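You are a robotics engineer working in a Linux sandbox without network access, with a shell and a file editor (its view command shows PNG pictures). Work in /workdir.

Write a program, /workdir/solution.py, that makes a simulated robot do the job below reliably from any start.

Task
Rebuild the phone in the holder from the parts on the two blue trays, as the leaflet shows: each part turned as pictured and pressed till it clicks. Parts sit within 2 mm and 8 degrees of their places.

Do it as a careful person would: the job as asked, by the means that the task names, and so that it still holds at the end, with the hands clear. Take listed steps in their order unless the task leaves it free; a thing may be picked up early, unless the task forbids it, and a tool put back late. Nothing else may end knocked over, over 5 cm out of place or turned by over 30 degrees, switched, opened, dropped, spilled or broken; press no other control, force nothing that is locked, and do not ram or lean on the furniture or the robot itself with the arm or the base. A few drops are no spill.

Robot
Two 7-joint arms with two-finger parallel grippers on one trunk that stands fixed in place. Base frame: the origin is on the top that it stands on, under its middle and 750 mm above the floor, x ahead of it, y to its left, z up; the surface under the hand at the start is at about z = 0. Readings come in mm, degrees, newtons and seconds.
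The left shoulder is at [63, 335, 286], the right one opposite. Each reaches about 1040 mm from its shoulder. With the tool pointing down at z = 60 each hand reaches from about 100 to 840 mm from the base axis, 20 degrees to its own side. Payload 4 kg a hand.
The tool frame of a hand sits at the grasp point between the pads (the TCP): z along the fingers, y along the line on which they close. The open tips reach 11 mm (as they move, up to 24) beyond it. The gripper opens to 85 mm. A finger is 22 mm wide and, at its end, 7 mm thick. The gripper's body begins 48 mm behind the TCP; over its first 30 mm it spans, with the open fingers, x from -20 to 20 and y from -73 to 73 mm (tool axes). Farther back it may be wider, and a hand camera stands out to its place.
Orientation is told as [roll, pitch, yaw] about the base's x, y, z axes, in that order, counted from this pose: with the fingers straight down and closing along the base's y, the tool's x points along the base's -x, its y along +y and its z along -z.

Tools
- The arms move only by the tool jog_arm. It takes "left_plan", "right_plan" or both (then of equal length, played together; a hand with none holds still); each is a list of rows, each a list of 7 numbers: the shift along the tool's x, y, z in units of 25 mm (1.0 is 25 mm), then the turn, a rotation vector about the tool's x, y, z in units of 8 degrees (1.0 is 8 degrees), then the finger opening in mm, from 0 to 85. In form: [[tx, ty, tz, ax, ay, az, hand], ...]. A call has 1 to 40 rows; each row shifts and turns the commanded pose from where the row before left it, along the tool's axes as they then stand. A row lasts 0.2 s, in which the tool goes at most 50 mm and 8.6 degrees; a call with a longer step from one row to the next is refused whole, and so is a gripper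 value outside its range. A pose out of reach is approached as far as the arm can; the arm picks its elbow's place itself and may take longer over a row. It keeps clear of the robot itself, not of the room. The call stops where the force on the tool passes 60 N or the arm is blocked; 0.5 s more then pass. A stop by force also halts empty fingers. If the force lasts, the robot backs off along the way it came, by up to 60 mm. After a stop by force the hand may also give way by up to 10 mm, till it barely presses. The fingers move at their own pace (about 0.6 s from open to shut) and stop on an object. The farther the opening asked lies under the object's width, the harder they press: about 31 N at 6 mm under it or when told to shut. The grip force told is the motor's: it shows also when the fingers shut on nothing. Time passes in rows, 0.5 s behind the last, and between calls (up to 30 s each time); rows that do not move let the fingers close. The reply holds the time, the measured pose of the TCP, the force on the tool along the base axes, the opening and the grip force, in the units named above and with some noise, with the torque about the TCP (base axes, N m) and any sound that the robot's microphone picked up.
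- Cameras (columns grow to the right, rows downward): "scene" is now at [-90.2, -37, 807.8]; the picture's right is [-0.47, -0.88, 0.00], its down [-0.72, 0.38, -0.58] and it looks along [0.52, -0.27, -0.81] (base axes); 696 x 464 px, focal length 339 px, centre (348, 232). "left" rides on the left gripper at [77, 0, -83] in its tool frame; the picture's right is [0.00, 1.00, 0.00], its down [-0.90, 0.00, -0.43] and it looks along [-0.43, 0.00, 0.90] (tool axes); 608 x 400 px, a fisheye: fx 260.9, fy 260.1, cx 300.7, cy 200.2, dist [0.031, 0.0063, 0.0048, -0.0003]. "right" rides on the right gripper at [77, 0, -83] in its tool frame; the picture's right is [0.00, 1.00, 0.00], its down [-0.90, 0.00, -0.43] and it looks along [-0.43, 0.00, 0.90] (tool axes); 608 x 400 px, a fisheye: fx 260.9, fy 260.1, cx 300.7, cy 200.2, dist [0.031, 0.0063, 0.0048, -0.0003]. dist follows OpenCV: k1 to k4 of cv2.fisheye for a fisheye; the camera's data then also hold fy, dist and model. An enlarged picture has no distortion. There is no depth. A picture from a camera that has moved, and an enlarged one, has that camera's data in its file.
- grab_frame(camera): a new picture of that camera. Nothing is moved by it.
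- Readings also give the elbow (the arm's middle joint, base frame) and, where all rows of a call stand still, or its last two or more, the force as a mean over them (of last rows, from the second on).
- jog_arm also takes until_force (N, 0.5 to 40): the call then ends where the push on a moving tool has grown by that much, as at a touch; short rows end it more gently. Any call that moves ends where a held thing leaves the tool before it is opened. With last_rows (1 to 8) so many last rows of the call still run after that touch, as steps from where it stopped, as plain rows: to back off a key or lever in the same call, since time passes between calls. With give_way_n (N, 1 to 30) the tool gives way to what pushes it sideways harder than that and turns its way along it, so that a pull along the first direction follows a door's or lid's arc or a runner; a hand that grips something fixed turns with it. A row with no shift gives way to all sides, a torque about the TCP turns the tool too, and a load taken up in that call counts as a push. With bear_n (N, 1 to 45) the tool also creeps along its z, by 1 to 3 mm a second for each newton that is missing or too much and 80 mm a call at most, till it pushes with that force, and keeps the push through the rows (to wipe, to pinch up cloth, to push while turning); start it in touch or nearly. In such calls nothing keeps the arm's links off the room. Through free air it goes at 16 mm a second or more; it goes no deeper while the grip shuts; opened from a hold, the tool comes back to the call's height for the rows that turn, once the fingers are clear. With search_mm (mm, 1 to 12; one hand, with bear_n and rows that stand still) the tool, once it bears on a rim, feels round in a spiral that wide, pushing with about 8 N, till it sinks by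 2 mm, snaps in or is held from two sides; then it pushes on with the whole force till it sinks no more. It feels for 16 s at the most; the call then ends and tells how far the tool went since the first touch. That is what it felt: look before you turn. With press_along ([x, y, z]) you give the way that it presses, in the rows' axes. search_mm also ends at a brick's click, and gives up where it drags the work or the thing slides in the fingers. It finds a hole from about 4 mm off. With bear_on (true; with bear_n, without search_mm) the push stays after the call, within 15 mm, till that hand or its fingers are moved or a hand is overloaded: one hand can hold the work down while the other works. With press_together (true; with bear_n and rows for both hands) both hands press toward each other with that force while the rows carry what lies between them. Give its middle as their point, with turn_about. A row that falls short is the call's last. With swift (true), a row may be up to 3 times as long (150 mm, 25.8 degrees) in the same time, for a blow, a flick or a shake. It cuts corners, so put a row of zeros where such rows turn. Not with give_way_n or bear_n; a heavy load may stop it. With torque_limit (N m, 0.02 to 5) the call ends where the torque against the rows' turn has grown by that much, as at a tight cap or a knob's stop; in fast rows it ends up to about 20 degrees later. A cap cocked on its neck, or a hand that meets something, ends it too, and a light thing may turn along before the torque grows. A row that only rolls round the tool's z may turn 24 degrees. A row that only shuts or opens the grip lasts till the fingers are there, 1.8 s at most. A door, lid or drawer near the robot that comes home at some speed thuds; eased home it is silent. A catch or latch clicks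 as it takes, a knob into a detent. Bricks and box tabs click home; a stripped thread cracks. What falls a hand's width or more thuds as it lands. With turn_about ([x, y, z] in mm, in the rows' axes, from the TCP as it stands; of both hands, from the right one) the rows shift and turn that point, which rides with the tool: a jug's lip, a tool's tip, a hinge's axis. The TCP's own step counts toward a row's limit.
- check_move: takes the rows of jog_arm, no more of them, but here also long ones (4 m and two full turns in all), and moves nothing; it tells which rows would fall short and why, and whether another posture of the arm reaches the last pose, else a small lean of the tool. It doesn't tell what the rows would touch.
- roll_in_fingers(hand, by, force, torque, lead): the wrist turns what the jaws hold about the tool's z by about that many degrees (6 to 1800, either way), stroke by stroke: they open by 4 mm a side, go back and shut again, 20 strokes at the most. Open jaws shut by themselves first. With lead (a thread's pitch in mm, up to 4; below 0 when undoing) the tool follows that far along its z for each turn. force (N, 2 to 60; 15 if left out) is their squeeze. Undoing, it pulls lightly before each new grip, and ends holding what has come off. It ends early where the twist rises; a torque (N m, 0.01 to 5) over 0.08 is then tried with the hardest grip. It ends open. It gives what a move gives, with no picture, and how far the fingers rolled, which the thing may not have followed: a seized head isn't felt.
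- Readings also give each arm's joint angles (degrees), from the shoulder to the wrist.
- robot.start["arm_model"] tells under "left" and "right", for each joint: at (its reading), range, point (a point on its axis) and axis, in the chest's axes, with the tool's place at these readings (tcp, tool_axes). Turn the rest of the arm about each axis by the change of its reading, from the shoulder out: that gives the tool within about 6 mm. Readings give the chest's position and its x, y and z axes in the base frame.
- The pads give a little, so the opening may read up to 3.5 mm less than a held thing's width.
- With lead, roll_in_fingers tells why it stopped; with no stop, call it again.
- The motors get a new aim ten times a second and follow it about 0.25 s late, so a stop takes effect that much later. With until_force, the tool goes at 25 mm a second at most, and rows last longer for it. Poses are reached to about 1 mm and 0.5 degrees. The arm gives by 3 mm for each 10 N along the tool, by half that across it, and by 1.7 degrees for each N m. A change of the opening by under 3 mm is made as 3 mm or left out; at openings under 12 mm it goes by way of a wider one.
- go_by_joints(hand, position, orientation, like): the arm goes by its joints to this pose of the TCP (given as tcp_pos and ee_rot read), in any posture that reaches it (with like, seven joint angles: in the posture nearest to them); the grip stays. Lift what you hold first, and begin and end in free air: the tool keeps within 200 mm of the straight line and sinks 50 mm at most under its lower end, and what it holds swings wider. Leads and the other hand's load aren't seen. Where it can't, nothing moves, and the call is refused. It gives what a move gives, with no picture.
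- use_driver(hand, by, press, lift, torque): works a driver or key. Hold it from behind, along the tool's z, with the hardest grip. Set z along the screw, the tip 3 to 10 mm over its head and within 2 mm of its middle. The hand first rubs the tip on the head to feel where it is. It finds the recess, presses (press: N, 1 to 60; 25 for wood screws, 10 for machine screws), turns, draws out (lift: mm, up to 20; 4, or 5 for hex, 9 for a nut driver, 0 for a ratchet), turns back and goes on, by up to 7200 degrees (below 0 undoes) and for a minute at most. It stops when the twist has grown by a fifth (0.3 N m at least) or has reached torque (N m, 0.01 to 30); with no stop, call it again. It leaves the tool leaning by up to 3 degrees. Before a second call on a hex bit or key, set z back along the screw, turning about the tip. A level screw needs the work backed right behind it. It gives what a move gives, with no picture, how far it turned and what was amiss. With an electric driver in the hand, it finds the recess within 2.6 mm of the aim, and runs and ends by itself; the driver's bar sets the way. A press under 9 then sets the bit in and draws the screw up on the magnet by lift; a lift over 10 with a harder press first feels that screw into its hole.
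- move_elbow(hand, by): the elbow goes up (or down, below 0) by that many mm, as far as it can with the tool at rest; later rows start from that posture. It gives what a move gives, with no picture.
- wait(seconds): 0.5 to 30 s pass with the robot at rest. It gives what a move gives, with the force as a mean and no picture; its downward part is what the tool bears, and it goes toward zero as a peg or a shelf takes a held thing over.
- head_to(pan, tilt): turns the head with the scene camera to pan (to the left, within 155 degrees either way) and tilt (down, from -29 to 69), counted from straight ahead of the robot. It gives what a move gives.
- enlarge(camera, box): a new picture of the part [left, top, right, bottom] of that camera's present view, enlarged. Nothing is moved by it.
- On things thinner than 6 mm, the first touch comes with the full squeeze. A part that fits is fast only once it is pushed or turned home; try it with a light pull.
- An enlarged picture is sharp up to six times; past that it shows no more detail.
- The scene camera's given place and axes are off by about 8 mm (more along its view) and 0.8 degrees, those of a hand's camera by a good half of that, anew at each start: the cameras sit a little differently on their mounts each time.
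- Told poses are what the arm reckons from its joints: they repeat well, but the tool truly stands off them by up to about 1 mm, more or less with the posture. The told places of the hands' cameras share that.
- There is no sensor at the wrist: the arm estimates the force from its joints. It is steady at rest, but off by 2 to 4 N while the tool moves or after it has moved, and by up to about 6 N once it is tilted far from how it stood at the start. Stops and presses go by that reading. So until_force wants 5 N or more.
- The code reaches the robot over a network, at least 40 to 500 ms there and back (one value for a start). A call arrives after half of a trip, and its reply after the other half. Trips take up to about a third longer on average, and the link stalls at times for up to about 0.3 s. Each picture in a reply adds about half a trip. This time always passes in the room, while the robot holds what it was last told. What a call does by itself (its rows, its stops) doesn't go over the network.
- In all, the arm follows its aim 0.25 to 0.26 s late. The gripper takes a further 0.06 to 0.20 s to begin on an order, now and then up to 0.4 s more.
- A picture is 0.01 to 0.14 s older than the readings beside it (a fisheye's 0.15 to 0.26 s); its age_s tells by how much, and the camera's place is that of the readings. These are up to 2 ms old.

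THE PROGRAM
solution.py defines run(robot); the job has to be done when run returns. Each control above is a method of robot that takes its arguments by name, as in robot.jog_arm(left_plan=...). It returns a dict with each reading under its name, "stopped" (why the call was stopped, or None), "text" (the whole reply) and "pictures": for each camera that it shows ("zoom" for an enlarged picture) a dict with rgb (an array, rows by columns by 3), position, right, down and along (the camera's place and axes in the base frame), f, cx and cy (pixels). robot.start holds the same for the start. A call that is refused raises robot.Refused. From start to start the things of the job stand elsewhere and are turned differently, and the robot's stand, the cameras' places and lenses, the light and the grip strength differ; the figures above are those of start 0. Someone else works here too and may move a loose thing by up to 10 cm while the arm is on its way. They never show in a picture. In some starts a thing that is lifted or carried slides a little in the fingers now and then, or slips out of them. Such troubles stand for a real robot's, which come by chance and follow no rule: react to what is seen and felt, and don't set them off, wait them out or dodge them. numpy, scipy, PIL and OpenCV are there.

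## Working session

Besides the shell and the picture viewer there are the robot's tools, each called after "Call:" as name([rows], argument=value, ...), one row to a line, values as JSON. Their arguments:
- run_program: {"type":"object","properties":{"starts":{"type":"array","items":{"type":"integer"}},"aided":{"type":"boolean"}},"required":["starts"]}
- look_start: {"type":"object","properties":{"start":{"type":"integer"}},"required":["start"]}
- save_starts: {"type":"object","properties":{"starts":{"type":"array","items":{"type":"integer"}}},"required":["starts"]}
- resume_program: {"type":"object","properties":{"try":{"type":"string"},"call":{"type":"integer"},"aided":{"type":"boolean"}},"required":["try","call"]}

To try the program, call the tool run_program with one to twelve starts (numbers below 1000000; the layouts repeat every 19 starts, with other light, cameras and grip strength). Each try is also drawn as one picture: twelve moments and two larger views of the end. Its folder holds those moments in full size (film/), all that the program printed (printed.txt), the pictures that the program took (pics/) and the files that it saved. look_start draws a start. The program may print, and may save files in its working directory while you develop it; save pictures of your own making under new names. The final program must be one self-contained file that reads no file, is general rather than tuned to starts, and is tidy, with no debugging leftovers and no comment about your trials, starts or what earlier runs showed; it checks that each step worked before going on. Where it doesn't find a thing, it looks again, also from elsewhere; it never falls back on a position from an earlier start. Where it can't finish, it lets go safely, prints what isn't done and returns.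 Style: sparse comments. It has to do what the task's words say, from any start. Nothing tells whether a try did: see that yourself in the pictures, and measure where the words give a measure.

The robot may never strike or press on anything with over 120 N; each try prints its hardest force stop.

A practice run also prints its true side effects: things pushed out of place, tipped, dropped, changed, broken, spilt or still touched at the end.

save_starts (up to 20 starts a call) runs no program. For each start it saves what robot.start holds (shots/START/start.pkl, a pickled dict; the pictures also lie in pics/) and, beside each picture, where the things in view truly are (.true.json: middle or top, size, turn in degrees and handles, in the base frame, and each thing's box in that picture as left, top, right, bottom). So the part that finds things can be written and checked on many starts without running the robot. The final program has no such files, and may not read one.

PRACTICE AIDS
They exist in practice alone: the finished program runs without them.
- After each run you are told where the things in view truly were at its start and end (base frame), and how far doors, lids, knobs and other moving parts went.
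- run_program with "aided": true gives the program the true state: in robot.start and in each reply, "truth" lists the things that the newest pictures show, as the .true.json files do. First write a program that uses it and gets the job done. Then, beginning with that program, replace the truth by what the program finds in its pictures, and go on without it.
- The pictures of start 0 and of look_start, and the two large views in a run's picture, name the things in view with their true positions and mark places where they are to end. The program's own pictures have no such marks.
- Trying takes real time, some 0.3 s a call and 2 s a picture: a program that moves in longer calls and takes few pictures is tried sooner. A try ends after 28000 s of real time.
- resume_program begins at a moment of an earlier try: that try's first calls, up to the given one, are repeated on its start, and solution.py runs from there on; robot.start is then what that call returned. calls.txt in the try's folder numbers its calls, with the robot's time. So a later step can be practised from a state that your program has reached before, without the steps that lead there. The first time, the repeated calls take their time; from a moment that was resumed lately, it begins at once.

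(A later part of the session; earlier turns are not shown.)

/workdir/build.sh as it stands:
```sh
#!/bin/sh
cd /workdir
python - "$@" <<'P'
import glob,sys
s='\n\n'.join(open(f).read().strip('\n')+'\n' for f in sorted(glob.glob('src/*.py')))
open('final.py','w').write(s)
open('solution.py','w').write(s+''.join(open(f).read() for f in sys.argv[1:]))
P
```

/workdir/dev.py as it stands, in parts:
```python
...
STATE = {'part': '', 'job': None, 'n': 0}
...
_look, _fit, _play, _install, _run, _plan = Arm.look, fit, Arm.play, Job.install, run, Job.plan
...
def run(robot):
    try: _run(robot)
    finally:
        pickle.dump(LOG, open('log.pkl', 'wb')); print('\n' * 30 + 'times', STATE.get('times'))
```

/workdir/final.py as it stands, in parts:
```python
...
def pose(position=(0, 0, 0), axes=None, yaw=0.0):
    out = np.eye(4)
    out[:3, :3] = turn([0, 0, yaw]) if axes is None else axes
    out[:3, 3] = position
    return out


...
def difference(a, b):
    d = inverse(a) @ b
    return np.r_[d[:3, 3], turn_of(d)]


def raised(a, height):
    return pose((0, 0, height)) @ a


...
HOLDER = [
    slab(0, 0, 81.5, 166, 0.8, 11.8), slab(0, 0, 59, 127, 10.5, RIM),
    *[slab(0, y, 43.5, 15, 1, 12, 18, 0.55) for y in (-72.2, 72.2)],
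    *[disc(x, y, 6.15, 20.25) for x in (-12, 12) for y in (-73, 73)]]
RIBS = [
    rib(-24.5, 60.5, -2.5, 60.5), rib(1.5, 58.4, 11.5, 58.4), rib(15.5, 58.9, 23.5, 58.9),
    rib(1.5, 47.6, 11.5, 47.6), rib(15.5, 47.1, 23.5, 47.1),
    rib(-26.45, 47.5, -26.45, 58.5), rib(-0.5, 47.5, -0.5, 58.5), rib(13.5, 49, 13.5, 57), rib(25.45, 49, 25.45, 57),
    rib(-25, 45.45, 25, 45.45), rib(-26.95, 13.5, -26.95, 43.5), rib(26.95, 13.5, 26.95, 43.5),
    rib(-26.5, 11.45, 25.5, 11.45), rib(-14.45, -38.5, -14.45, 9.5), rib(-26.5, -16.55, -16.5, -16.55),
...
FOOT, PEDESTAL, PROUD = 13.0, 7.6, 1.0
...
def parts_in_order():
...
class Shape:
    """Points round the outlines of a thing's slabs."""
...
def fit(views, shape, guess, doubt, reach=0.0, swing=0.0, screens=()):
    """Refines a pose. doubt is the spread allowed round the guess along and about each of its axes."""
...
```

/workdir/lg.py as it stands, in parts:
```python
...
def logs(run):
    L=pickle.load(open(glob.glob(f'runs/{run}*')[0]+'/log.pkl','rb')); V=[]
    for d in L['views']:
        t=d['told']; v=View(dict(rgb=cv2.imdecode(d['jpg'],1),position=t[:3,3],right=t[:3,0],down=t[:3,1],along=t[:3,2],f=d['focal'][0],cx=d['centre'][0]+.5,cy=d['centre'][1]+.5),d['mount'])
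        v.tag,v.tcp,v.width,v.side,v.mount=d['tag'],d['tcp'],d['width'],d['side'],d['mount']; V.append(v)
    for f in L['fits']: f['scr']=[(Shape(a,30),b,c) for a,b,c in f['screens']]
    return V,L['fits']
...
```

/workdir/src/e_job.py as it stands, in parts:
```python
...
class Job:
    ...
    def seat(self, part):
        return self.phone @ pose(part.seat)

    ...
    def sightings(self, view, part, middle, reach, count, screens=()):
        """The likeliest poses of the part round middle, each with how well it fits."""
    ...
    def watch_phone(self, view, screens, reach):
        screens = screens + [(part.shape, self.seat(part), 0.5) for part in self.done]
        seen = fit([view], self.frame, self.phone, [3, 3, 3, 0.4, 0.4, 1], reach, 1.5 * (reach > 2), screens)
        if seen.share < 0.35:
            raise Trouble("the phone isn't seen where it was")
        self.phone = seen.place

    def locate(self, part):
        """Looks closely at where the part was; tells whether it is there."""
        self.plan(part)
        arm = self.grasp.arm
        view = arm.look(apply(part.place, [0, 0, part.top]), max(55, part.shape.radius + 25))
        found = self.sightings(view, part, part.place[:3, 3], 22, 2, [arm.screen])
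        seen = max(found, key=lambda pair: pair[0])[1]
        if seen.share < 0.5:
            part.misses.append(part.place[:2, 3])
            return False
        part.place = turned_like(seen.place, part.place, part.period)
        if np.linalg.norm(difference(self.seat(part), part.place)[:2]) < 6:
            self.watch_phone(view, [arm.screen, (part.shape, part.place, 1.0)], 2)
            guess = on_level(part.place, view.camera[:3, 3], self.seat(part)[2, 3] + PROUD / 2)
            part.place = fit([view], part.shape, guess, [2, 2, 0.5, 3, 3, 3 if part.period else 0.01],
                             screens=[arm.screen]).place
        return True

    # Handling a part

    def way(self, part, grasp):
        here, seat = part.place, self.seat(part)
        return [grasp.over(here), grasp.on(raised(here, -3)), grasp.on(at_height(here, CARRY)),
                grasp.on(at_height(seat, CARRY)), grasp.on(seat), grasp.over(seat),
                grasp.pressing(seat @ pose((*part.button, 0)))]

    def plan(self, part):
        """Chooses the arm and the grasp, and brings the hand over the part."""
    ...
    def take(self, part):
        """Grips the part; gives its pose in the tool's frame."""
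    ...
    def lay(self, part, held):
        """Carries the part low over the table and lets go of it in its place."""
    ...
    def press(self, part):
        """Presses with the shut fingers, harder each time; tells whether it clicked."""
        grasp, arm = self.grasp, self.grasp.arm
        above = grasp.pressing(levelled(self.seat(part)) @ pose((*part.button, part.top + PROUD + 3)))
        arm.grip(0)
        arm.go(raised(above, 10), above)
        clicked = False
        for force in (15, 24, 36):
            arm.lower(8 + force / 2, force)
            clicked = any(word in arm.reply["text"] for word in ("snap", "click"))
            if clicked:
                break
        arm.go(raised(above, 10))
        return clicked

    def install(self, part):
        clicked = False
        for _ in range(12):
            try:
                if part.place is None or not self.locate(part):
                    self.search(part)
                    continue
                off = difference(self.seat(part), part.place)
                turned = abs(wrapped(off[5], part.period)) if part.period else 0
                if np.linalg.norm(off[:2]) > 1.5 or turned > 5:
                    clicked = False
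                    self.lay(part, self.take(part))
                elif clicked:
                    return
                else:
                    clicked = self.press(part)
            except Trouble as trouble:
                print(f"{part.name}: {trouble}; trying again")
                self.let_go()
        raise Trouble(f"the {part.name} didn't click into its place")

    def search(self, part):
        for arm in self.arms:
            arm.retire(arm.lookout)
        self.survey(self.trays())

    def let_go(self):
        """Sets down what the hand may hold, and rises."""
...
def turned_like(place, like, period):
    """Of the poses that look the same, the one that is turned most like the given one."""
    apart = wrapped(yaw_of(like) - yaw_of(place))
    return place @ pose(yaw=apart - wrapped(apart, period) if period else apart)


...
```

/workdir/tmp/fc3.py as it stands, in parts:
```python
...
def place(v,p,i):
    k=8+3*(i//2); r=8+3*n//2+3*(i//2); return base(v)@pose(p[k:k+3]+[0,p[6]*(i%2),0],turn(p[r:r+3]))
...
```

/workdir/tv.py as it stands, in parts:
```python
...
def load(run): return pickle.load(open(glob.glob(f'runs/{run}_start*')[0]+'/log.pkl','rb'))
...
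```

```bash
cd /workdir && head -60 runs/019_start11/printed.txt && python lg.py 019 4 4 5 6 7 8 8f 9 9f 10 10f 11 12
```

```text
20 l calibrate.grip tips [324.84 446.02 318.29] F [ 1.5 -0.8  1.5] w 85.0 0.1  
25 r calibrate.grip tips [ 325.12 -383.82  318.89] F [-0.2 -0.1  0.5] w 85.0 0.0  
   v2 find_phone d [-1.14 -1.36 -0.   -0.48 -0.19 -0.15] z -0.00 share 0.48 n 2707
   v2 find_phone d [-0.06  1.2  -0.99  0.06 -0.53  0.18] z -0.99 share 0.69 n 2716
mounts [array([-2.31, -4.71,  0.54, -0.1 ,  0.25, -0.13]), array([ 3.16, -1.97, -4.77,  0.57, -0.06,  0.23])] phone [299.2  -49.94  -0.99] -89.81849344577921
{'earpiece': ([353.0, 159.0, 13.0], -84), 'front camera': ([360.0, 99.0, 12.0], -84), 'rear camera': ([346.0, 220.0, 12.0], -84), 'main board': ([288.0, -195.0, 11.0], -93), 'shield can': ([290.0, 213.0, 11.0], -84), 'charging board': ([297.0, 151.0, 11.0], -84), 'loudspeaker': ([304.0, 93.0, 13.0], -84), 'vibration motor': ([242.0, 147.0, 13.0], -84), 'sim reader': ([236.0, 210.0, 14.0], -84), 'slim battery': ([290.0, -272.0, 10.0], -92), 'flex strip': ([201.0, -268.0, 12.0], -93), 'port bracket': ([248.0, 87.0, 12.0], -84), 'board cover': ([204.0, -191.0, 11.0], -93), 'teal back cover': ([242.0, -351.0, 10.0], -93)}
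== earpiece
  grasp ('left', 0, 0, 9, 'earpiece') [ 10.  29. -27. 124.  24.  32.  29.]
   v5 sightings at [353.03 157.82  13.36] yaw 96.3 share 0.98
   v5 sightings at [354.18 145.43  14.41] yaw 98.0 share 0.34
70 l take.lower tips [354.45 157.16   5.15] F [-0.5 -0.3  2.5] w 16.0 0.1 STOP 
   v6 take d [-0.45 -0.13  0.13 -0.02  0.17 -0.04] z 12.88 share 0.93 n 134
78 l take.grip tips [353.35 157.66  13.51] F [-0.4 -0.9  0.8] w 9.4 19.2  
   v7 lay d [-0.14  0.51  1.4   0.86 -1.47 -0.01] z 31.66 share 0.85 n 88
   v7 watch_phone d [-0.11  0.22  0.55  0.23 -0.38 -0.29] z -0.45 share 0.57 n 822
   v8 lay d [-0.03  0.24  1.58  1.32 -0.45  0.2 ] z 24.04 share 0.78 n 86
   v8 watch_phone d [ 0.19 -0.15 -0.1   0.15  0.21 -0.12] z -0.54 share 0.57 n 727
87 l lay.lower tips [352.24 -57.2   19.31] F [ 0.1 -0.6  1.7] w 9.0 19.9 STOP 
90 l lay.lower tips [352.24 -57.4   19.41] F [-1.2 -0.1  2. ] w 9.0 19.6 STOP 
93 l lay.lower tips [352.04 -57.3   19.41] F [ 1.7  2.2 -1.3] w 9.0 19.5 STOP 
94 l lay.grip tips [351.9  -57.5   19.21] F [0.3 0.6 0.5] w 13.3 0.2  
   v9 sightings at [351.8  -57.22  19.43] yaw 89.8 share 0.89
   v9 sightings at [354.39 -72.71  18.13] yaw 92.5 share 0.33
   v9 watch_phone d [ 0.01 -0.   -0.03  0.14  0.14 -0.03] z -0.57 share 0.58 n 1137
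   v9 locate d [ 0.25 -0.01  0.48 -0.31 -0.   -0.04] z 18.49 share 0.85 n 134 OFF [-0.06 -0.32  0.98 -0.83  0.03 -0.01]
99 l press.grip tips [352.54 -56.64  61.76] F [0.8 0.1 1.7] w 0.0 25.6  
104 l press.lower tips [352.54 -57.24  21.86] F [-0.2 -0.6  0. ] w 0.0 25.7 STOP ['heard: snap']
   v10 sightings at [352.11 -59.98  20.82] yaw 90.1 share 0.70
   v10 sightings at [354.08 -73.44  19.79] yaw 90.0 share 0.42
   v10 watch_phone d [ 0.3  -0.    0.18  0.04  0.08  0.26] z -0.39 share 0.60 n 1131
   v10 locate d [ 0.29  0.02  0.56 -0.34  0.56  0.23] z 18.78 share 0.60 n 134 OFF [ 2.04  0.01  1.06 -0.9   0.51  0.33]
110 l take.lower tips [352.89 -58.84  19.65] F [-0.3  0.5  1.2] w 16.0 0.1 STOP 
   v11 take d [-0.86 -0.09  0.01  0.03 -0.1  -0.55] z 18.79 share 0.78 n 134
115 l take.grip tips [353.67 -58.83  21.67] F [-0.7 -0.8  3.6] w 5.5 0.0  
earpiece: the fingers missed the earpiece; trying again
   v12 sightings at [352.22 -60.22  20.72] yaw 90.1 share 0.71
   v12 sightings at [352.21 -58.47  20.06] yaw 90.3 share 0.83
   v12 watch_phone d [-0.03  0.   -0.16 -0.28 -0.68 -0.09] z -0.55 share 0.63 n 1117
   v12 locate d [ 0.44 -0.02  0.58 -0.31 -0.86  0.11] z 18.46 share 0.59 n 134 OFF [ 2.45  0.    1.06 -0.58 -0.22  0.35]
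122 l take.lower tips [352.83 -58.88  19.45] F [ 0.7 -0.4  1.5] w 16.0 0.0 STOP 
   v13 take d [-1.29 -0.14 -0.01  0.03 -0.12 -0.41] z 18.46 share 0.78 n 134
126 l take.grip tips [354.   -58.48  21.99] F [0.2 2.1 1.2] w 4.7 0.0 STOP ['stopped in row 2 (left hand): the held thing left the tool; the commanded pose is now the measured one']
earpiece: the fingers missed the earpiece; trying again
   v14 sightings at [352.28 -60.14  20.78] yaw 90.1 share 0.70
   v14 sightings at [352.26 -58.28  19.98] yaw 90.0 share 0.83
   v14 watch_phone d [-0.04 -0.    0.13 -0.01 -0.05  0.04] z -0.42 share 0.64 n 1125
   v14 locate d [ 0.37 -0.01  0.6  -0.39 -0.18  0.17] z 18.60 share 0.58 n 134 OFF [ 2.46  0.02  1.07 -0.65  0.5   0.27]
133 l take.lower tips [353.94 -59.78  19.15] F [0.7 0.9 1.9] w 15.6 0.4 STOP 
   v15 take d [-1.15  0.19 -0.01 -0.04 -0.1  -0.47] z 18.59 share 0.80 n 134
145 l take.grip tips [353.24 -60.2   23.96] F [ 1.  -0.2  0.2] w 5.9 0.1 STOP ['heard: pop', 'stopped in row 1 (left hand): the held thing left the tool; the commanded pose is now the measured one']
earpiece: the fingers missed the earpiece; trying again
   v16 sightings at [354.34 -55.77  17.08] yaw 88.7 share 0.48
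   v16 sightings at [354.32 -72.83  17.86] yaw 89.8 share 0.35
   v19 sightings at [354.64 -55.34  16.5 ] yaw 89.5 share 0.49
   v19 sightings at [354.54 -73.6   19.95] yaw 90.2 share 0.40
   v22 sightings at [354.74 -55.18  16.63] yaw 89.0 share 0.47
   v22 sightings at [354.63 -73.24  19.87] yaw 89.9 share 0.39
   v25 sightings at [354.9  -55.35  16.45] yaw 89.9 share 0.49
   v25 sightings at [353.44 -69.14  17.27] yaw -1.2 share 0.44
   v28 sightings at [354.33 -56.23  17.67] yaw 89.6 share 0.45Traceback (most recent call last):
  File "/workdir/lg.py", line 11, in <module>
    V,F=logs(sys.argv[1]); c=int(sys.argv[2]); s=1500//c; ims=[]
        ~~~~^^^^^^^^^^^^^
  File "/workdir/lg.py", line 7, in logs
    for f in L['fits']: f['scr']=[(Shape(a,30),b,c) for a,b,c in f['screens']]
                                   ~~~~~^^^^^^
  File "<string>", line 259, in __init__
IndexError: too many indices for array: array is 1-dimensional, but 2 were indexed
```

View /workdir/tmp/a.png

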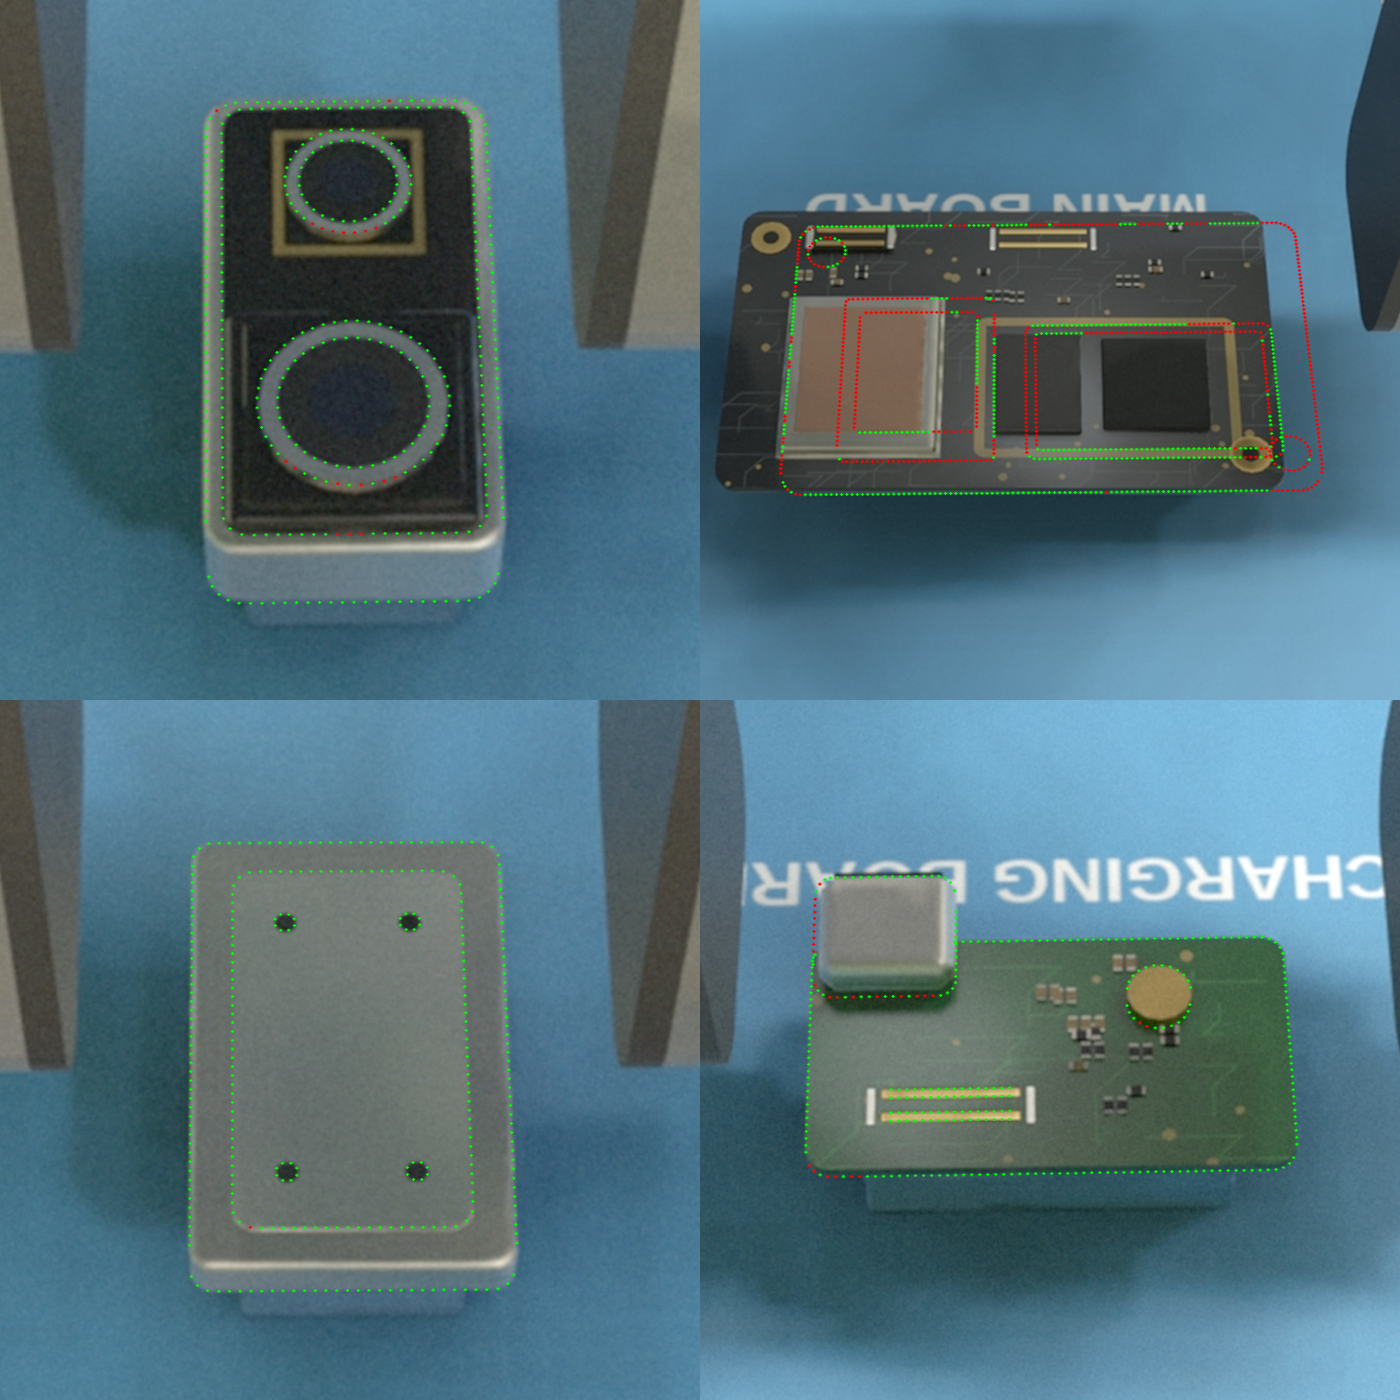

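```bash
cd /workdir && sed -i "s/Shape(a,30),b,c/Shape(a,30 if len(a)==6 and a[0][2]==22 else 1.0),b,c/" lg.py && python lg.py 019 4 5 6 7 7f 8 8f 9 9f 10p 10 10f 11
```

```text
(no output)
```

View /workdir/tmp/a.png

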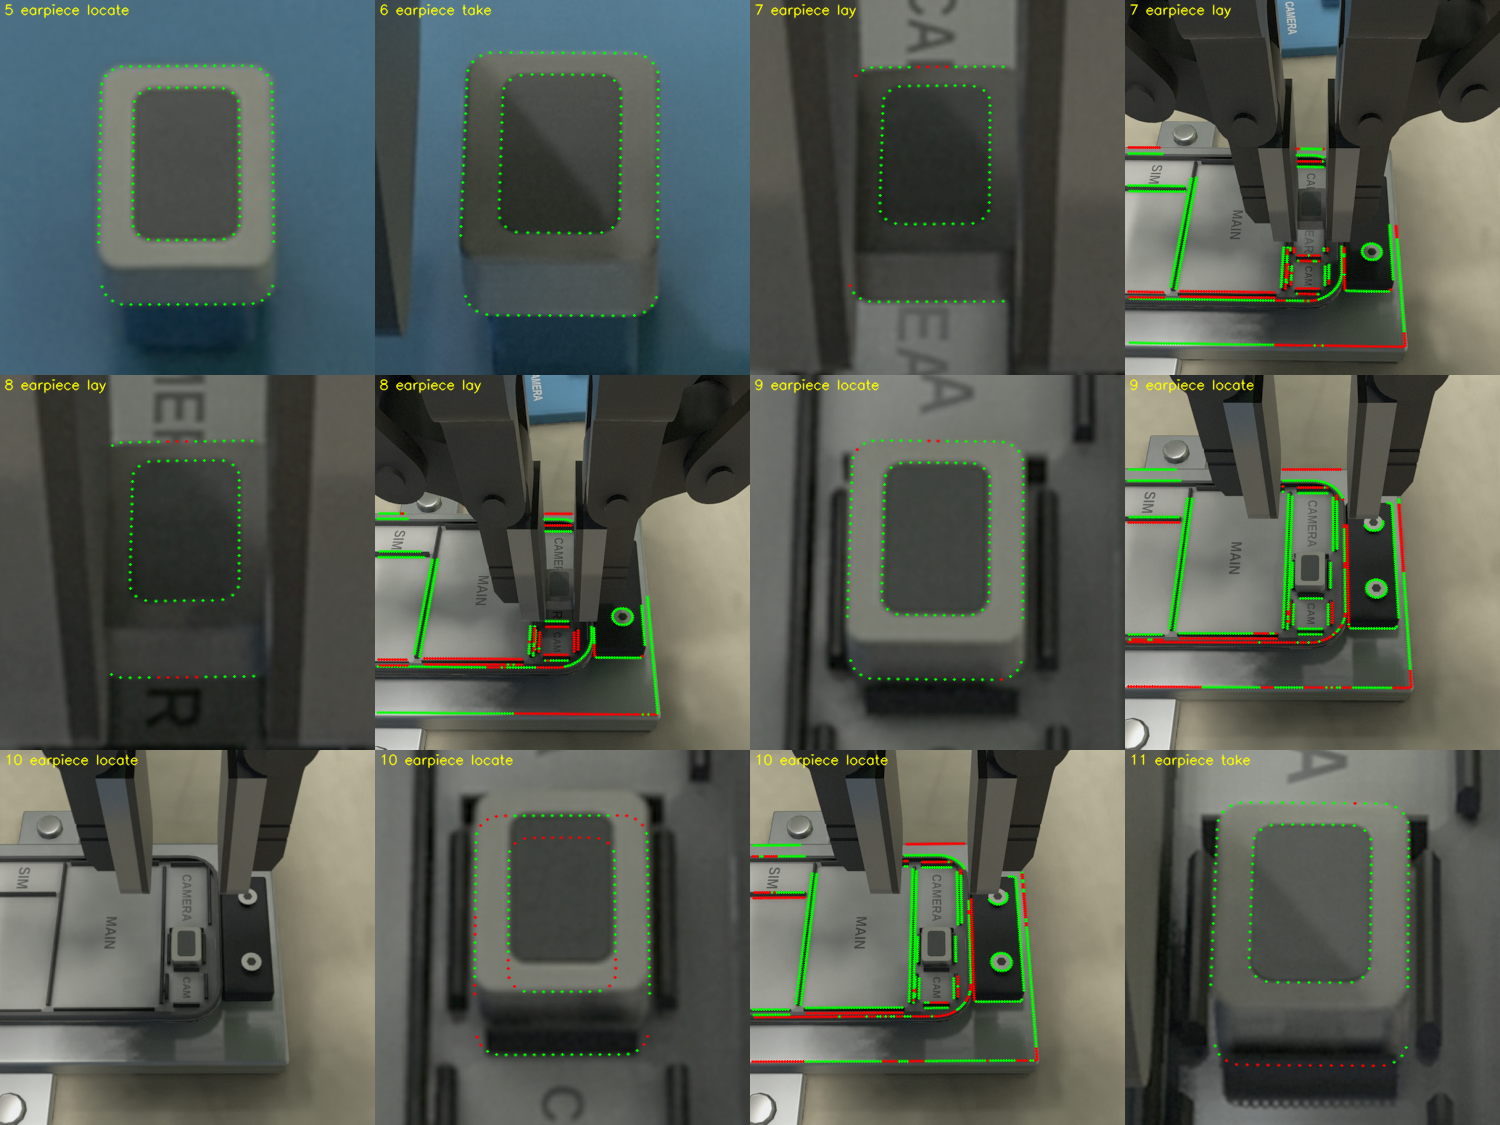

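```bash
cd /workdir && cat > tmp/t1.py <<'E'
import sys; sys.argv=['x']
exec(open('lg.py').read())
V,F=logs('019')
fr=Shape(HOLDER+RIBS); P=parts_in_order()[0]
for i in (9,10,12,14):
    v=V[i]; ph=[f for f in F if f['view']==i and f['who']=='watch_phone'][0]; seat=ph['place']@pose(P.seat)
    scr=ph['scr'][:1]
    for s2 in (scr,scr+[(fr,ph['place'],0.1)]):
      for reach in (0,1.5):
        s=fit([v],P.shape,raised(seat,.5),[2,2,.5,3,3,3],reach,2,s2)
        print(i,len(s2),reach,difference(seat,s.place).round(2),round(s.share,2),s.count)
E
python tmp/t1.py
```

```text
9 1 0 [-0.15 -0.18  0.84  1.43  0.11 -0.12] 0.88 134
9 1 1.5 [-0.15 -0.18  0.84  1.43  0.11 -0.12] 0.88 134
9 2 0 [-0.15 -0.18  0.84  1.43  0.11 -0.11] 0.88 134
9 2 1.5 [-0.15 -0.18  0.84  1.43  0.11 -0.12] 0.88 134
10 1 0 [ 0.57  0.08  0.96  0.08 -0.92  0.37] 0.78 134
10 1 1.5 [ 0.57  0.08  0.96  0.09 -0.93  0.37] 0.78 134
10 2 0 [ 0.41  0.08  0.76  0.05 -0.85  0.42] 0.82 117
10 2 1.5 [ 0.41  0.08  0.75  0.05 -0.85  0.43] 0.82 117
12 1 0 [ 0.73  0.05  0.88  0.25 -0.22  0.27] 0.74 134
12 1 1.5 [ 0.87  0.09  1.04  0.63 -0.34  0.44] 0.76 134
12 2 0 [ 0.72  0.06  0.87  0.35 -0.2   0.36] 0.83 117
12 2 1.5 [ 0.72  0.06  0.87  0.36 -0.2   0.35] 0.83 117
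14 1 0 [ 0.87  0.17  0.92  1.8  -0.2   0.05] 0.81 134
14 1 1.5 [ 0.87  0.17  0.92  1.8  -0.2   0.05] 0.81 134
14 2 0 [ 0.66  0.16  0.7   1.8   0.19 -0.06] 0.86 116
14 2 1.5 [ 0.66  0.16  0.7   1.81  0.18 -0.06] 0.86 116
```

```bash
cd /workdir && python - <<'E'
s=open('src/e_job.py').read()
old=s[s.index("        found = self.sightings(view, part, part.place[:3, 3], 22, 2, [arm.screen])"):s.index("    # Handling a part")]
new='''        if np.linalg.norm(difference(self.seat(part), part.place)[:2]) < 6:
            self.watch_phone(view, [arm.screen, (part.shape, part.place, 1.0)], 2)
            seen = fit([view], part.shape, raised(self.seat(part), PROUD), [2, 2, 0.5, 3, 3, 3 if part.period else 0.01],
                       1.5, 2 if part.period else 0, [arm.screen, (self.frame, self.phone, 0.1)])
            if seen.share > 0.6:
                part.place = seen.place
                return True
        found = self.sightings(view, part, part.place[:3, 3], 22, 2, [arm.screen])
        seen = max(found, key=lambda pair: pair[0])[1]
        if seen.share < 0.5:
            part.misses.append(part.place[:2, 3])
            return False
        part.place = turned_like(seen.place, part.place, part.period)
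        return True

'''
s=s.replace(old,new)
s=s.replace('''                    clicked = False
                    self.lay(part, self.take(part))
                elif clicked:
                    return
                else:
                    clicked = self.press(part)
''','''                    self.lay(part, self.take(part))
                elif self.press(part):
                    return
''').replace('''        clicked = False
        for _ in range(12):''','''        for _ in range(12):''')
open('src/e_job.py','w').write(s)
d=open('dev.py').read()
d=d.replace("def install(self, part):","_let = Job.let_go\ndef let_go(self):\n    STATE['n'] += 1; _let(self)\n    if STATE['n'] >= 3: raise SystemError('dev stop')\nJob.let_go = let_go\n_search = Job.search\ndef search(self, part):\n    print('SEARCH'); STATE['n'] += 1\n    if STATE['n'] >= 3: raise SystemError('dev stop')\n    _search(self, part)\nJob.search = search\ndef install(self, part):")
d=d.replace("    try: _run(robot)\n","    try: _run(robot)\n    except SystemError as e: print(e)\n")
open('dev.py','w').write(d)
E
./build.sh dev.py
```

```text
(no output)
```

Call:
run_program(starts=[11])

```text
start 11: the program ran to its end; ended at 244 s after 128 calls; force stops 0; side effects: none; picture: runs/020_start11/film.png
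truly, at the start (base frame, mm): rear camera middle [345.0, 220.0, 16.0], turned -84.0 degrees; earpiece middle [352.0, 158.0, 15.0], turned -84.0 degrees; front camera middle [358.0, 98.0, 16.0], turned -84.0 degrees; main board middle [287.0, -196.0, 15.0], turned -93.0 degrees; shield can middle [289.0, 214.0, 14.0], turned -84.0 degrees; charging board middle [294.0, 152.0, 16.0], turned -84.0 degrees; loudspeaker middle [302.0, 92.0, 16.0], turned -84.0 degrees; sim reader middle [234.0, 208.0, 15.0], turned -84.0 degrees; vibration motor middle [240.0, 146.0, 15.0], turned -84.0 degrees; slim battery middle [289.0, -273.0, 16.0], turned -93.0 degrees; flex strip middle [199.0, -268.0, 15.0], turned -93.0 degrees; board cover middle [203.0, -191.0, 15.0], turned -93.0 degrees; port bracket middle [247.0, 86.0, 15.0], turned -84.0 degrees; teal back cover middle [241.0, -352.0, 16.0], turned -93.0 degrees; phone leaflet middle [548.0, -155.0, 133.0], turned -85.0 degrees; thumb nut middle [386.0, 296.0, 14.0], turned -90.0 degrees
truly, at the end (base frame, mm): rear camera middle [351.0, -36.0, 20.0], turned -90.0 degrees; earpiece middle [351.0, -56.0, 19.0], turned -90.0 degrees; front camera middle [351.0, -69.0, 20.0], turned -90.0 degrees; main board middle [316.0, -119.0, 6.0], turned -87.0 degrees; shield can middle [289.0, 214.0, 14.0], turned -84.0 degrees; charging board middle [294.0, 152.0, 16.0], turned -84.0 degrees; loudspeaker middle [302.0, 92.0, 16.0], turned -84.0 degrees; sim reader middle [234.0, 208.0, 15.0], turned -84.0 degrees; slim battery middle [289.0, -273.0, 16.0], turned -93.0 degrees; flex strip middle [199.0, -268.0, 15.0], turned -93.0 degrees; board cover middle [203.0, -191.0, 15.0], turned -93.0 degrees; port bracket middle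 [247.0, 86.0, 15.0], turned -84.0 degrees; teal back cover middle [241.0, -352.0, 16.0], turned -93.0 degrees; large blue kitting tray middle [241.0, -273.0, 9.0], turned -93.0 degrees; phone leaflet middle [548.0, -155.0, 133.0], turned -85.0 degrees; small blue kitting tray middle [294.0, 152.0, 8.0], turned -84.0 degrees
8 -0.21 -0.07] z 12.91 share 0.88 n 476
164 l take.grip tips [346.55 219.76  14.31] F [ 1.1  1.5 -0.7] w 12.9 17.8  
   v17 lay d [-0.02  0.32 -0.6   0.08 -0.63 -0.05] z 29.67 share 0.89 n 344
   v17 watch_phone d [-0.32  0.38 -0.12  0.22  0.16 -0.09] z -0.40 share 0.66 n 910
   v18 lay d [ 0.04  0.4  -0.38  0.2  -0.75 -0.07] z 24.09 share 0.88 n 344
   v18 watch_phone d [ 0.13 -0.29  0.07 -0.07 -0.09  0.01] z -0.33 share 0.68 n 838
174 l lay.lower tips [351.96 -36.51  20.61] F [1.5 0.6 2.2] w 12.9 18.0 STOP 
175 l lay.grip tips [351.96 -36.51  20.58] F [1.6 0.6 1.3] w 17.2 0.1  
   v19 watch_phone d [ 0.18 -0.06 -0.11 -0.43  0.25  0.26] z -0.44 share 0.64 n 1138
   v19 locate d [ 0.11  0.    0.7   0.02  0.12 -0.43] z 18.57 share 0.82 n 476 OFF [ 0.12 -0.    1.7   0.02  0.12 -0.43]
179 l press.grip tips [352.16 -36.96  61.56] F [ 0.4 -0.1 -2.3] w 0.0 25.5  
184 l press.lower tips [352.24 -36.66  23.36] F [-1.2 -0.1  2.2] w 0.0 24.0 STOP ['heard: snap']
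== main board
  grasp ('left', 0, 90, 52, 'main board') [ 67.  48.   1.  77.  -1.  55. -63.]
   v20 sightings at [ 288.32 -196.07   13.6 ] yaw -92.9 share 0.78
   v20 sightings at [ 286.91 -195.59   11.38] yaw 87.1 share 0.36
   v20 sightings at [ 298.31 -175.94   11.8 ] yaw 88.1 share 0.32
   v20 sightings at [ 300.39 -175.85   11.59] yaw -83.8 share 0.18
196 l take.lower tips [ 288.26 -196.73    5.52] F [-0.9  1.5  1.5] w 59.3 0.0 STOP 
   v21 take d [ 0.01 -0.3   0.37  0.26 -0.23 -0.04] z 13.49 share 0.79 n 914
200 l take.grip tips [ 287.96 -196.2    12.46] F [ 1.2 -0.8  0.6] w 51.9 18.7  
203 l lay.go tips [324.   -74.21  29.63] F [ 0.2 -0.8  0. ] w 48.4 0.0 STOP ['stopped in row 6 (left hand): the held thing left the tool; the commanded pose is now the measured one']
main board: the left arm was stopped (stopped in row 6 (left hand): the held thing left the tool; the commanded pose is now the measured one); trying again
   v22 sightings at [333.99 -53.31  31.31] yaw 90.1 share 0.32
   v22 sightings at [337.14 -50.85  30.84] yaw -89.7 share 0.41
   v22 sightings at [303.38 -50.55  29.5 ] yaw -90.0 share 0.33
   v22 sightings at [304.15 -53.34  30.57] yaw 89.9 share 0.32
SEARCH
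   v25 sightings at [ 287.38 -190.05   11.83] yaw 87.1 share 0.24
   v25 sightings at [ 287.54 -189.81   12.97] yaw -93.4 share 0.21
   v25 sightings at [ 286.49 -210.48   12.05] yaw -92.3 share 0.22
   v25 sightings at [ 286.23 -212.58   11.89] yaw 87.2 share 0.18
SEARCH
dev stop






























times [96, 150, 185]
```

```bash
cd /workdir; tail -n +7 runs/020*/printed.txt | grep -v '^$' | cut -c1-170
```

```text
== earpiece
  grasp ('left', 0, 0, 9, 'earpiece') [ 10.  29. -27. 124.  24.  32.  28.]
   v5 sightings at [353.43 158.07  13.25] yaw 96.1 share 0.98
   v5 sightings at [355.07 146.8   12.37] yaw 98.2 share 0.24
71 l take.lower tips [353.87 158.59   5.25] F [-0.2  1.7  2.2] w 16.0 0.2 STOP 
   v6 take d [-0.05 -0.72  0.12  0.    0.17  0.02] z 12.97 share 0.94 n 134
75 l take.grip tips [353.07 157.59  13.91] F [ 1.9 -0.6 -0.1] w 9.0 20.2  
   v7 lay d [-0.14  0.65  1.44  0.52 -1.66  0.39] z 31.69 share 0.78 n 88
   v7 watch_phone d [ 0.48  0.76  0.82  0.22 -0.45 -0.25] z -0.04 share 0.58 n 851
   v8 lay d [ 0.01  0.4   1.63  0.29 -0.79  0.27] z 24.49 share 0.84 n 84
   v8 watch_phone d [ 0.07 -0.45 -0.27  0.11  0.2  -0.09] z -0.31 share 0.57 n 745
84 l lay.lower tips [351.9  -56.94  19.41] F [-0.1 -0.2  0.8] w 9.0 19.9 STOP 
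86 l lay.grip tips [351.46 -57.04  19.41] F [-1.5  0.9  0.4] w 13.3 0.1  
   v9 watch_phone d [ 0.39 -0.05 -0.08 -0.13 -0.41  0.14] z -0.39 share 0.62 n 1148
   v9 locate d [ 0.02 -0.35  0.19 -0.15  0.37 -0.66] z 18.67 share 0.89 n 131 OFF [ 0.03 -0.35  1.19 -0.15  0.37 -0.66]
90 l press.grip tips [352.1  -56.74  61.46] F [ 0.6 -0.4  0.1] w 0.0 25.4  
95 l press.lower tips [352.66 -56.94  21.96] F [0.5 0.4 1.4] w 0.0 25.5 STOP ['heard: snap']
== front camera
  grasp ('left', 0, 0, 10, 'front camera') [ 20.  32. -25. 116.  23.  36.  24.]
   v10 sightings at [359.4   98.36  11.75] yaw 6.1 share 0.94
   v10 sightings at [360.34  89.08  10.87] yaw 5.8 share 0.33
104 l take.lower tips [359.75  93.66   5.07] F [ 1.4 -0.8  2.2] w 16.8 0.2 STOP 
   v11 take d [ 0.07 -0.26  0.04  0.04 -0.06  0.17] z 12.72 share 0.95 n 160
108 l take.grip tips [360.05  93.76  13.9 ] F [-0.6  0.8 -0.3] w 10.1 21.1  
   v12 lay d [-0.03  0.52  1.18 -2.5  -3.73 -0.84] z 32.47 share 0.76 n 121
   v12 watch_phone d [ 0.04  0.26  0.24 -0.38 -0.03  0.17] z -0.15 share 0.59 n 609
   v13 lay d [-0.23  0.13  1.16 -3.04 -2.44 -0.7 ] z 24.44 share 0.85 n 119
   v13 watch_phone d [ 0.74  0.31  0.41  0.3  -0.24 -0.32] z 0.28 share 0.59 n 488
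117 l lay.lower tips [351.94 -74.5   19.5 ] F [-0.7 -0.2  2.8] w 10.1 20.5 STOP 
120 l lay.lower tips [352.24 -74.4   19.5 ] F [-1.3  1.7 -0.5] w 10.1 20.4 STOP 
123 l lay.lower tips [352.14 -74.86  19.7 ] F [-1.6  3.7  0.9] w 10.1 20.8 STOP 
126 l lay.lower tips [352.14 -74.5   19.6 ] F [-0.2  0.6  0.3] w 10.1 21.0 STOP 
129 l lay.lower tips [352.14 -74.6   19.6 ] F [ 0.1 -0.7  0.5] w 10.1 20.9 STOP 
132 l lay.lower tips [352.14 -74.4   19.5 ] F [-0.5  1.4 -0.1] w 10.1 20.9 STOP 
135 l lay.lower tips [352.14 -74.3   19.6 ] F [0.4 0.7 0.6] w 10.1 20.8 STOP 
138 l lay.lower tips [352.24 -74.5   19.6 ] F [-1.   0.5  0.4] w 10.1 20.9 STOP 
140 l lay.grip tips [352.89 -75.84  21.42] F [-0.8  0.8 -0.7] w 14.0 0.1  
   v14 watch_phone d [-0.65 -0.77 -0.54 -0.07  0.25  0.24] z -0.28 share 0.64 n 1008
   v14 locate d [ 0.28 -0.18  0.09 -0.09  1.08  0.35] z 18.69 share 0.85 n 143 OFF [ 0.29 -0.18  1.09 -0.09  1.08  0.35]
144 l press.grip tips [352.7  -74.86  62.86] F [ 0.   1.1 -0.7] w 0.0 25.8  
149 l press.lower tips [352.2  -69.76  22.26] F [0.4 0.  0.2] w 0.0 25.4 STOP ['heard: snap']
== rear camera
  grasp ('left', 0, 0, 13, 'rear camera') [  1.  26. -26. 130.  23.  28.  39.]
   v15 sightings at [346.48 219.72  13.04] yaw -83.9 share 0.92
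   v15 sightings at [346.49 219.63  13.32] yaw 96.1 share 0.61
   v15 sightings at [347.67 208.28  13.49] yaw 95.6 share 0.45
   v15 sightings at [347.73 208.36  12.58] yaw -83.5 share 0.36
160 l take.lower tips [346.75 219.76   5.27] F [-0.8  0.6  1.7] w 19.9 0.0 STOP 
   v16 take d [ 0.15 -0.43  0.04 -0.18 -0.21 -0.07] z 12.91 share 0.88 n 476
164 l take.grip tips [346.55 219.76  14.31] F [ 1.1  1.5 -0.7] w 12.9 17.8  
   v17 lay d [-0.02  0.32 -0.6   0.08 -0.63 -0.05] z 29.67 share 0.89 n 344
   v17 watch_phone d [-0.32  0.38 -0.12  0.22  0.16 -0.09] z -0.40 share 0.66 n 910
   v18 lay d [ 0.04  0.4  -0.38  0.2  -0.75 -0.07] z 24.09 share 0.88 n 344
   v18 watch_phone d [ 0.13 -0.29  0.07 -0.07 -0.09  0.01] z -0.33 share 0.68 n 838
174 l lay.lower tips [351.96 -36.51  20.61] F [1.5 0.6 2.2] w 12.9 18.0 STOP 
175 l lay.grip tips [351.96 -36.51  20.58] F [1.6 0.6 1.3] w 17.2 0.1  
   v19 watch_phone d [ 0.18 -0.06 -0.11 -0.43  0.25  0.26] z -0.44 share 0.64 n 1138
   v19 locate d [ 0.11  0.    0.7   0.02  0.12 -0.43] z 18.57 share 0.82 n 476 OFF [ 0.12 -0.    1.7   0.02  0.12 -0.43]
179 l press.grip tips [352.16 -36.96  61.56] F [ 0.4 -0.1 -2.3] w 0.0 25.5  
184 l press.lower tips [352.24 -36.66  23.36] F [-1.2 -0.1  2.2] w 0.0 24.0 STOP ['heard: snap']
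== main board
  grasp ('left', 0, 90, 52, 'main board') [ 67.  48.   1.  77.  -1.  55. -63.]
   v20 sightings at [ 288.32 -196.07   13.6 ] yaw -92.9 share 0.78
   v20 sightings at [ 286.91 -195.59   11.38] yaw 87.1 share 0.36
   v20 sightings at [ 298.31 -175.94   11.8 ] yaw 88.1 share 0.32
   v20 sightings at [ 300.39 -175.85   11.59] yaw -83.8 share 0.18
196 l take.lower tips [ 288.26 -196.73    5.52] F [-0.9  1.5  1.5] w 59.3 0.0 STOP 
   v21 take d [ 0.01 -0.3   0.37  0.26 -0.23 -0.04] z 13.49 share 0.79 n 914
200 l take.grip tips [ 287.96 -196.2    12.46] F [ 1.2 -0.8  0.6] w 51.9 18.7  
203 l lay.go tips [324.   -74.21  29.63] F [ 0.2 -0.8  0. ] w 48.4 0.0 STOP ['stopped in row 6 (left hand): the held thing left the tool; the commanded pose is now the me
main board: the left arm was stopped (stopped in row 6 (left hand): the held thing left the tool; the commanded pose is now the measured one); trying again
   v22 sightings at [333.99 -53.31  31.31] yaw 90.1 share 0.32
   v22 sightings at [337.14 -50.85  30.84] yaw -89.7 share 0.41
   v22 sightings at [303.38 -50.55  29.5 ] yaw -90.0 share 0.33
   v22 sightings at [304.15 -53.34  30.57] yaw 89.9 share 0.32
SEARCH
   v25 sightings at [ 287.38 -190.05   11.83] yaw 87.1 share 0.24
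   v25 sightings at [ 287.54 -189.81   12.97] yaw -93.4 share 0.21
   v25 sightings at [ 286.49 -210.48   12.05] yaw -92.3 share 0.22
   v25 sightings at [ 286.23 -212.58   11.89] yaw 87.2 share 0.18
SEARCH
dev stop
times [96, 150, 185]
```

```bash
cd /workdir && python lg.py 020 3 20 21 22p 23p 24p 13 && cat runs/020*/calls.txt | tail -25 | cut -c1-200; ls runs/020*/ runs/020*/film
```

```text
104 186.1 s jog_arm
105 189.2 s jog_arm
106 189.3 s enlarge
107 191.5 s jog_arm
108 195.6 s jog_arm
109 196.7 s jog_arm
110 196.8 s enlarge
111 198.2 s jog_arm
112 199.5 s jog_arm
113 200.8 s jog_arm
114 202.6 s jog_arm
115 204.1 s jog_arm
116 205.3 s jog_arm
117 205.4 s enlarge
118 207.9 s jog_arm
119 212.2 s jog_arm
120 214.1 s jog_arm
121 214.3 s grab_frame
122 214.6 s grab_frame
123 215.0 s enlarge
124 225.1 s enlarge
125 237.0 s jog_arm
126 238.1 s jog_arm
127 244.0 s jog_arm
128 244.2 s enlarge
runs/020_start11/:
calls.txt
film
film.png
log.pkl
pics
printed.txt
solution.py

runs/020_start11/film:
00_0s.png
01_23s.png
02_42s.png
03_71s.png
04_87s.png
05_100s.png
06_120s.png
07_135s.png
08_160s.png
09_189s.png
10_212s.png
11_244s.png
```

View /workdir/tmp/a.png

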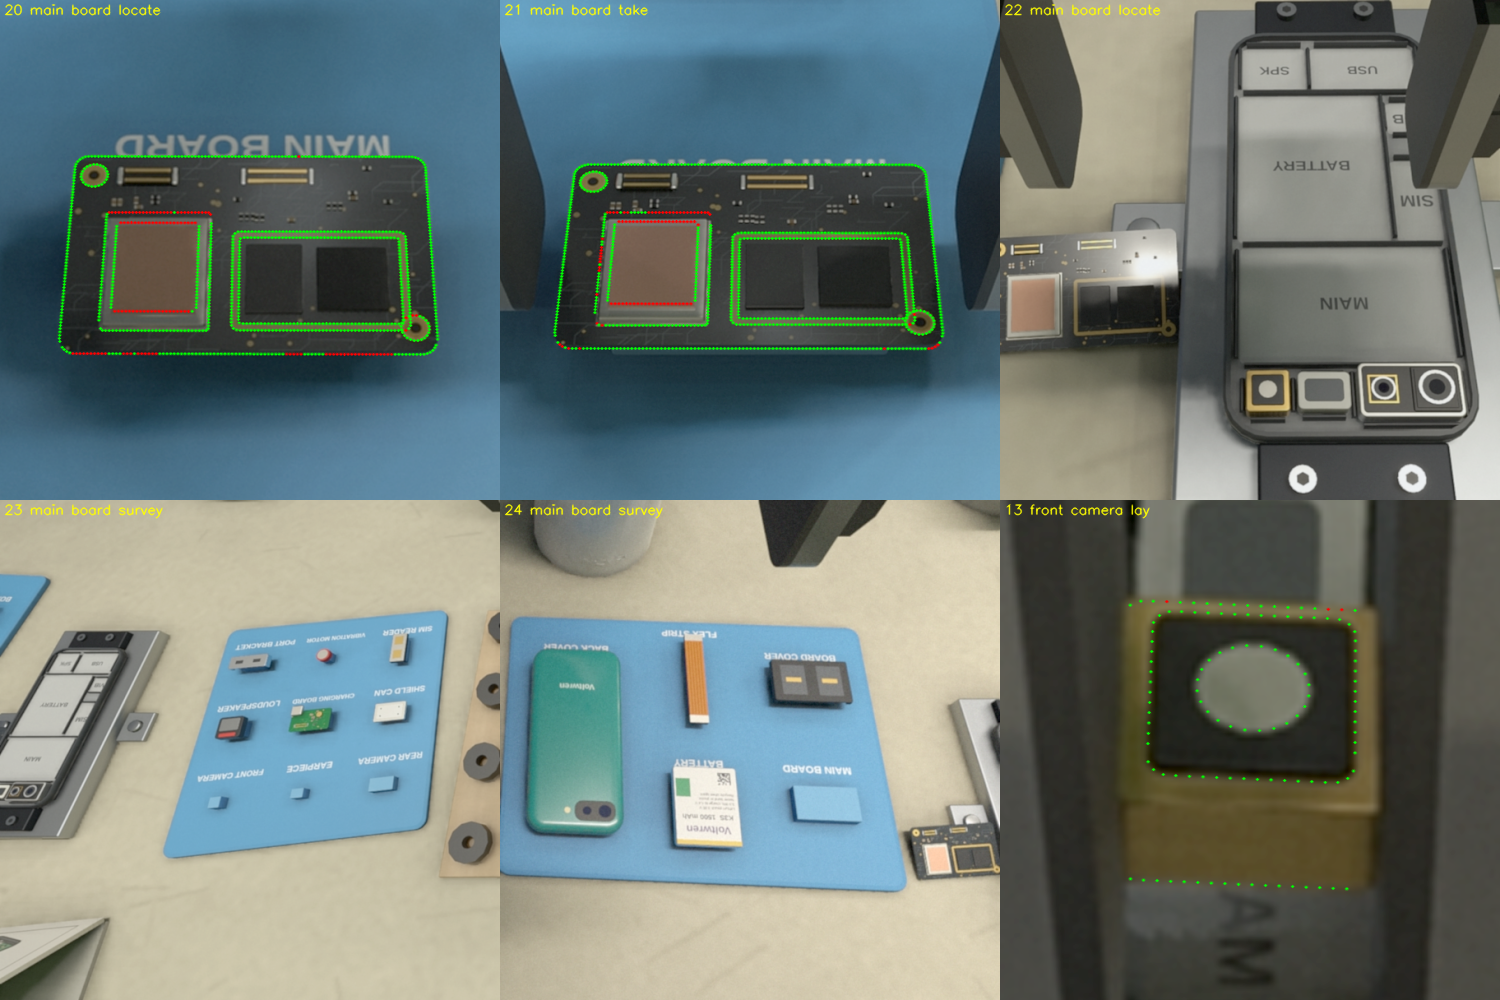

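```bash
cd /workdir && ls shots | head -30; f=$(ls shots/11/pics/*true.json | head -1); python -c "
import json;d=json.load(open('$f'));print(type(d)); print(json.dumps(d)[:900])"; grep -h -m2 "as much as was asked" runs/01[0-6]*/printed.txt | head -3 | cut -c1-400
```

```text
0
1
10
11
12
13
14
15
16
17
18
2
3
4
5
6
7
8
9
<class 'dict'>
{"time_s": 0.0, "things": [{"name": "rear camera", "centre": [345.0, 220.0, 16.0], "size": [24.0, 13.0, 6.0], "yaw": -84.0, "tilt": 0, "foot_top_z": [13.0, 19.0], "box": [289, 24, 309, 35]}, {"name": "earpiece", "centre": [352.0, 158.0, 15.0], "size": [12.0, 9.0, 5.0], "yaw": -84.0, "tilt": 0, "foot_top_z": [13.0, 18.0], "box": [245, 31, 256, 40]}, {"name": "front camera", "centre": [358.0, 98.0, 16.0], "size": [10.0, 10.0, 5.0], "yaw": -84.0, "tilt": 0, "foot_top_z": [13.0, 18.0], "box": [200, 39, 211, 50]}, {"name": "main board", "centre": [287.0, -196.0, 15.0], "size": [52.0, 32.0, 4.0], "yaw": -93.0, "tilt": 0, "foot_top_z": [13.0, 17.0], "box": [31, 21, 65, 56]}, {"name": "shield can", "centre": [289.0, 214.0, 14.0], "size": [24.0, 15.0, 2.0], "yaw": -84.0, "tilt": 0, "foot_top_z": [13.0, 15.0], "box": [284, -18, 305, -5]}, {"name": "charging board", "centre": [294.0, 152.0, 16.0], 
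21.4 top [352.4 159.1  41. ] aim-tcp [-0.6 -0.2  0. ] F [-2.8 -0.4  0.7] w 0.0 24.0 ["stopped in row 11 (right hand): the force on the tool changed by as much as was asked; the commanded pose now lies on the row's line, as far along as the tool got"]
27.5 touch [350.6 -55.8  43.2] aim-tcp [ 0.11  0.68 -0.09] F [-0.9  0.2  1.7] w 9.4 25.2 ["stopped in row 7 (right hand): the force on the tool changed by as much as was asked; the commanded pose now lies on the row's line, as far along as the tool got"]
35.1 on top [350.8 -55.   46.7] aim-tcp [ 0.16 -0.11 -0.09] F [-1.   0.9  1.3] w 0.0 24.0 ["stopped in row 8 (right hand): the force on the tool changed by as much as was asked; the commanded pose now lies on the row's line, as far along as the tool got"]
```

```bash
cd /workdir && sed -i "s/print('\\\\n' \* 30 + 'times'/print('\\\\n' * 1500 + 'times'/" dev.py && grep -n "times'," dev.py | cut -c1-160 && ./build.sh dev.py
```

```text
52:    STATE.setdefault('times', []).append(round(self.grasp.arm.reply['time']))
58:        pickle.dump(LOG, open('log.pkl', 'wb')); print('\n' * 1500 + 'times', STATE.get('times'))
```

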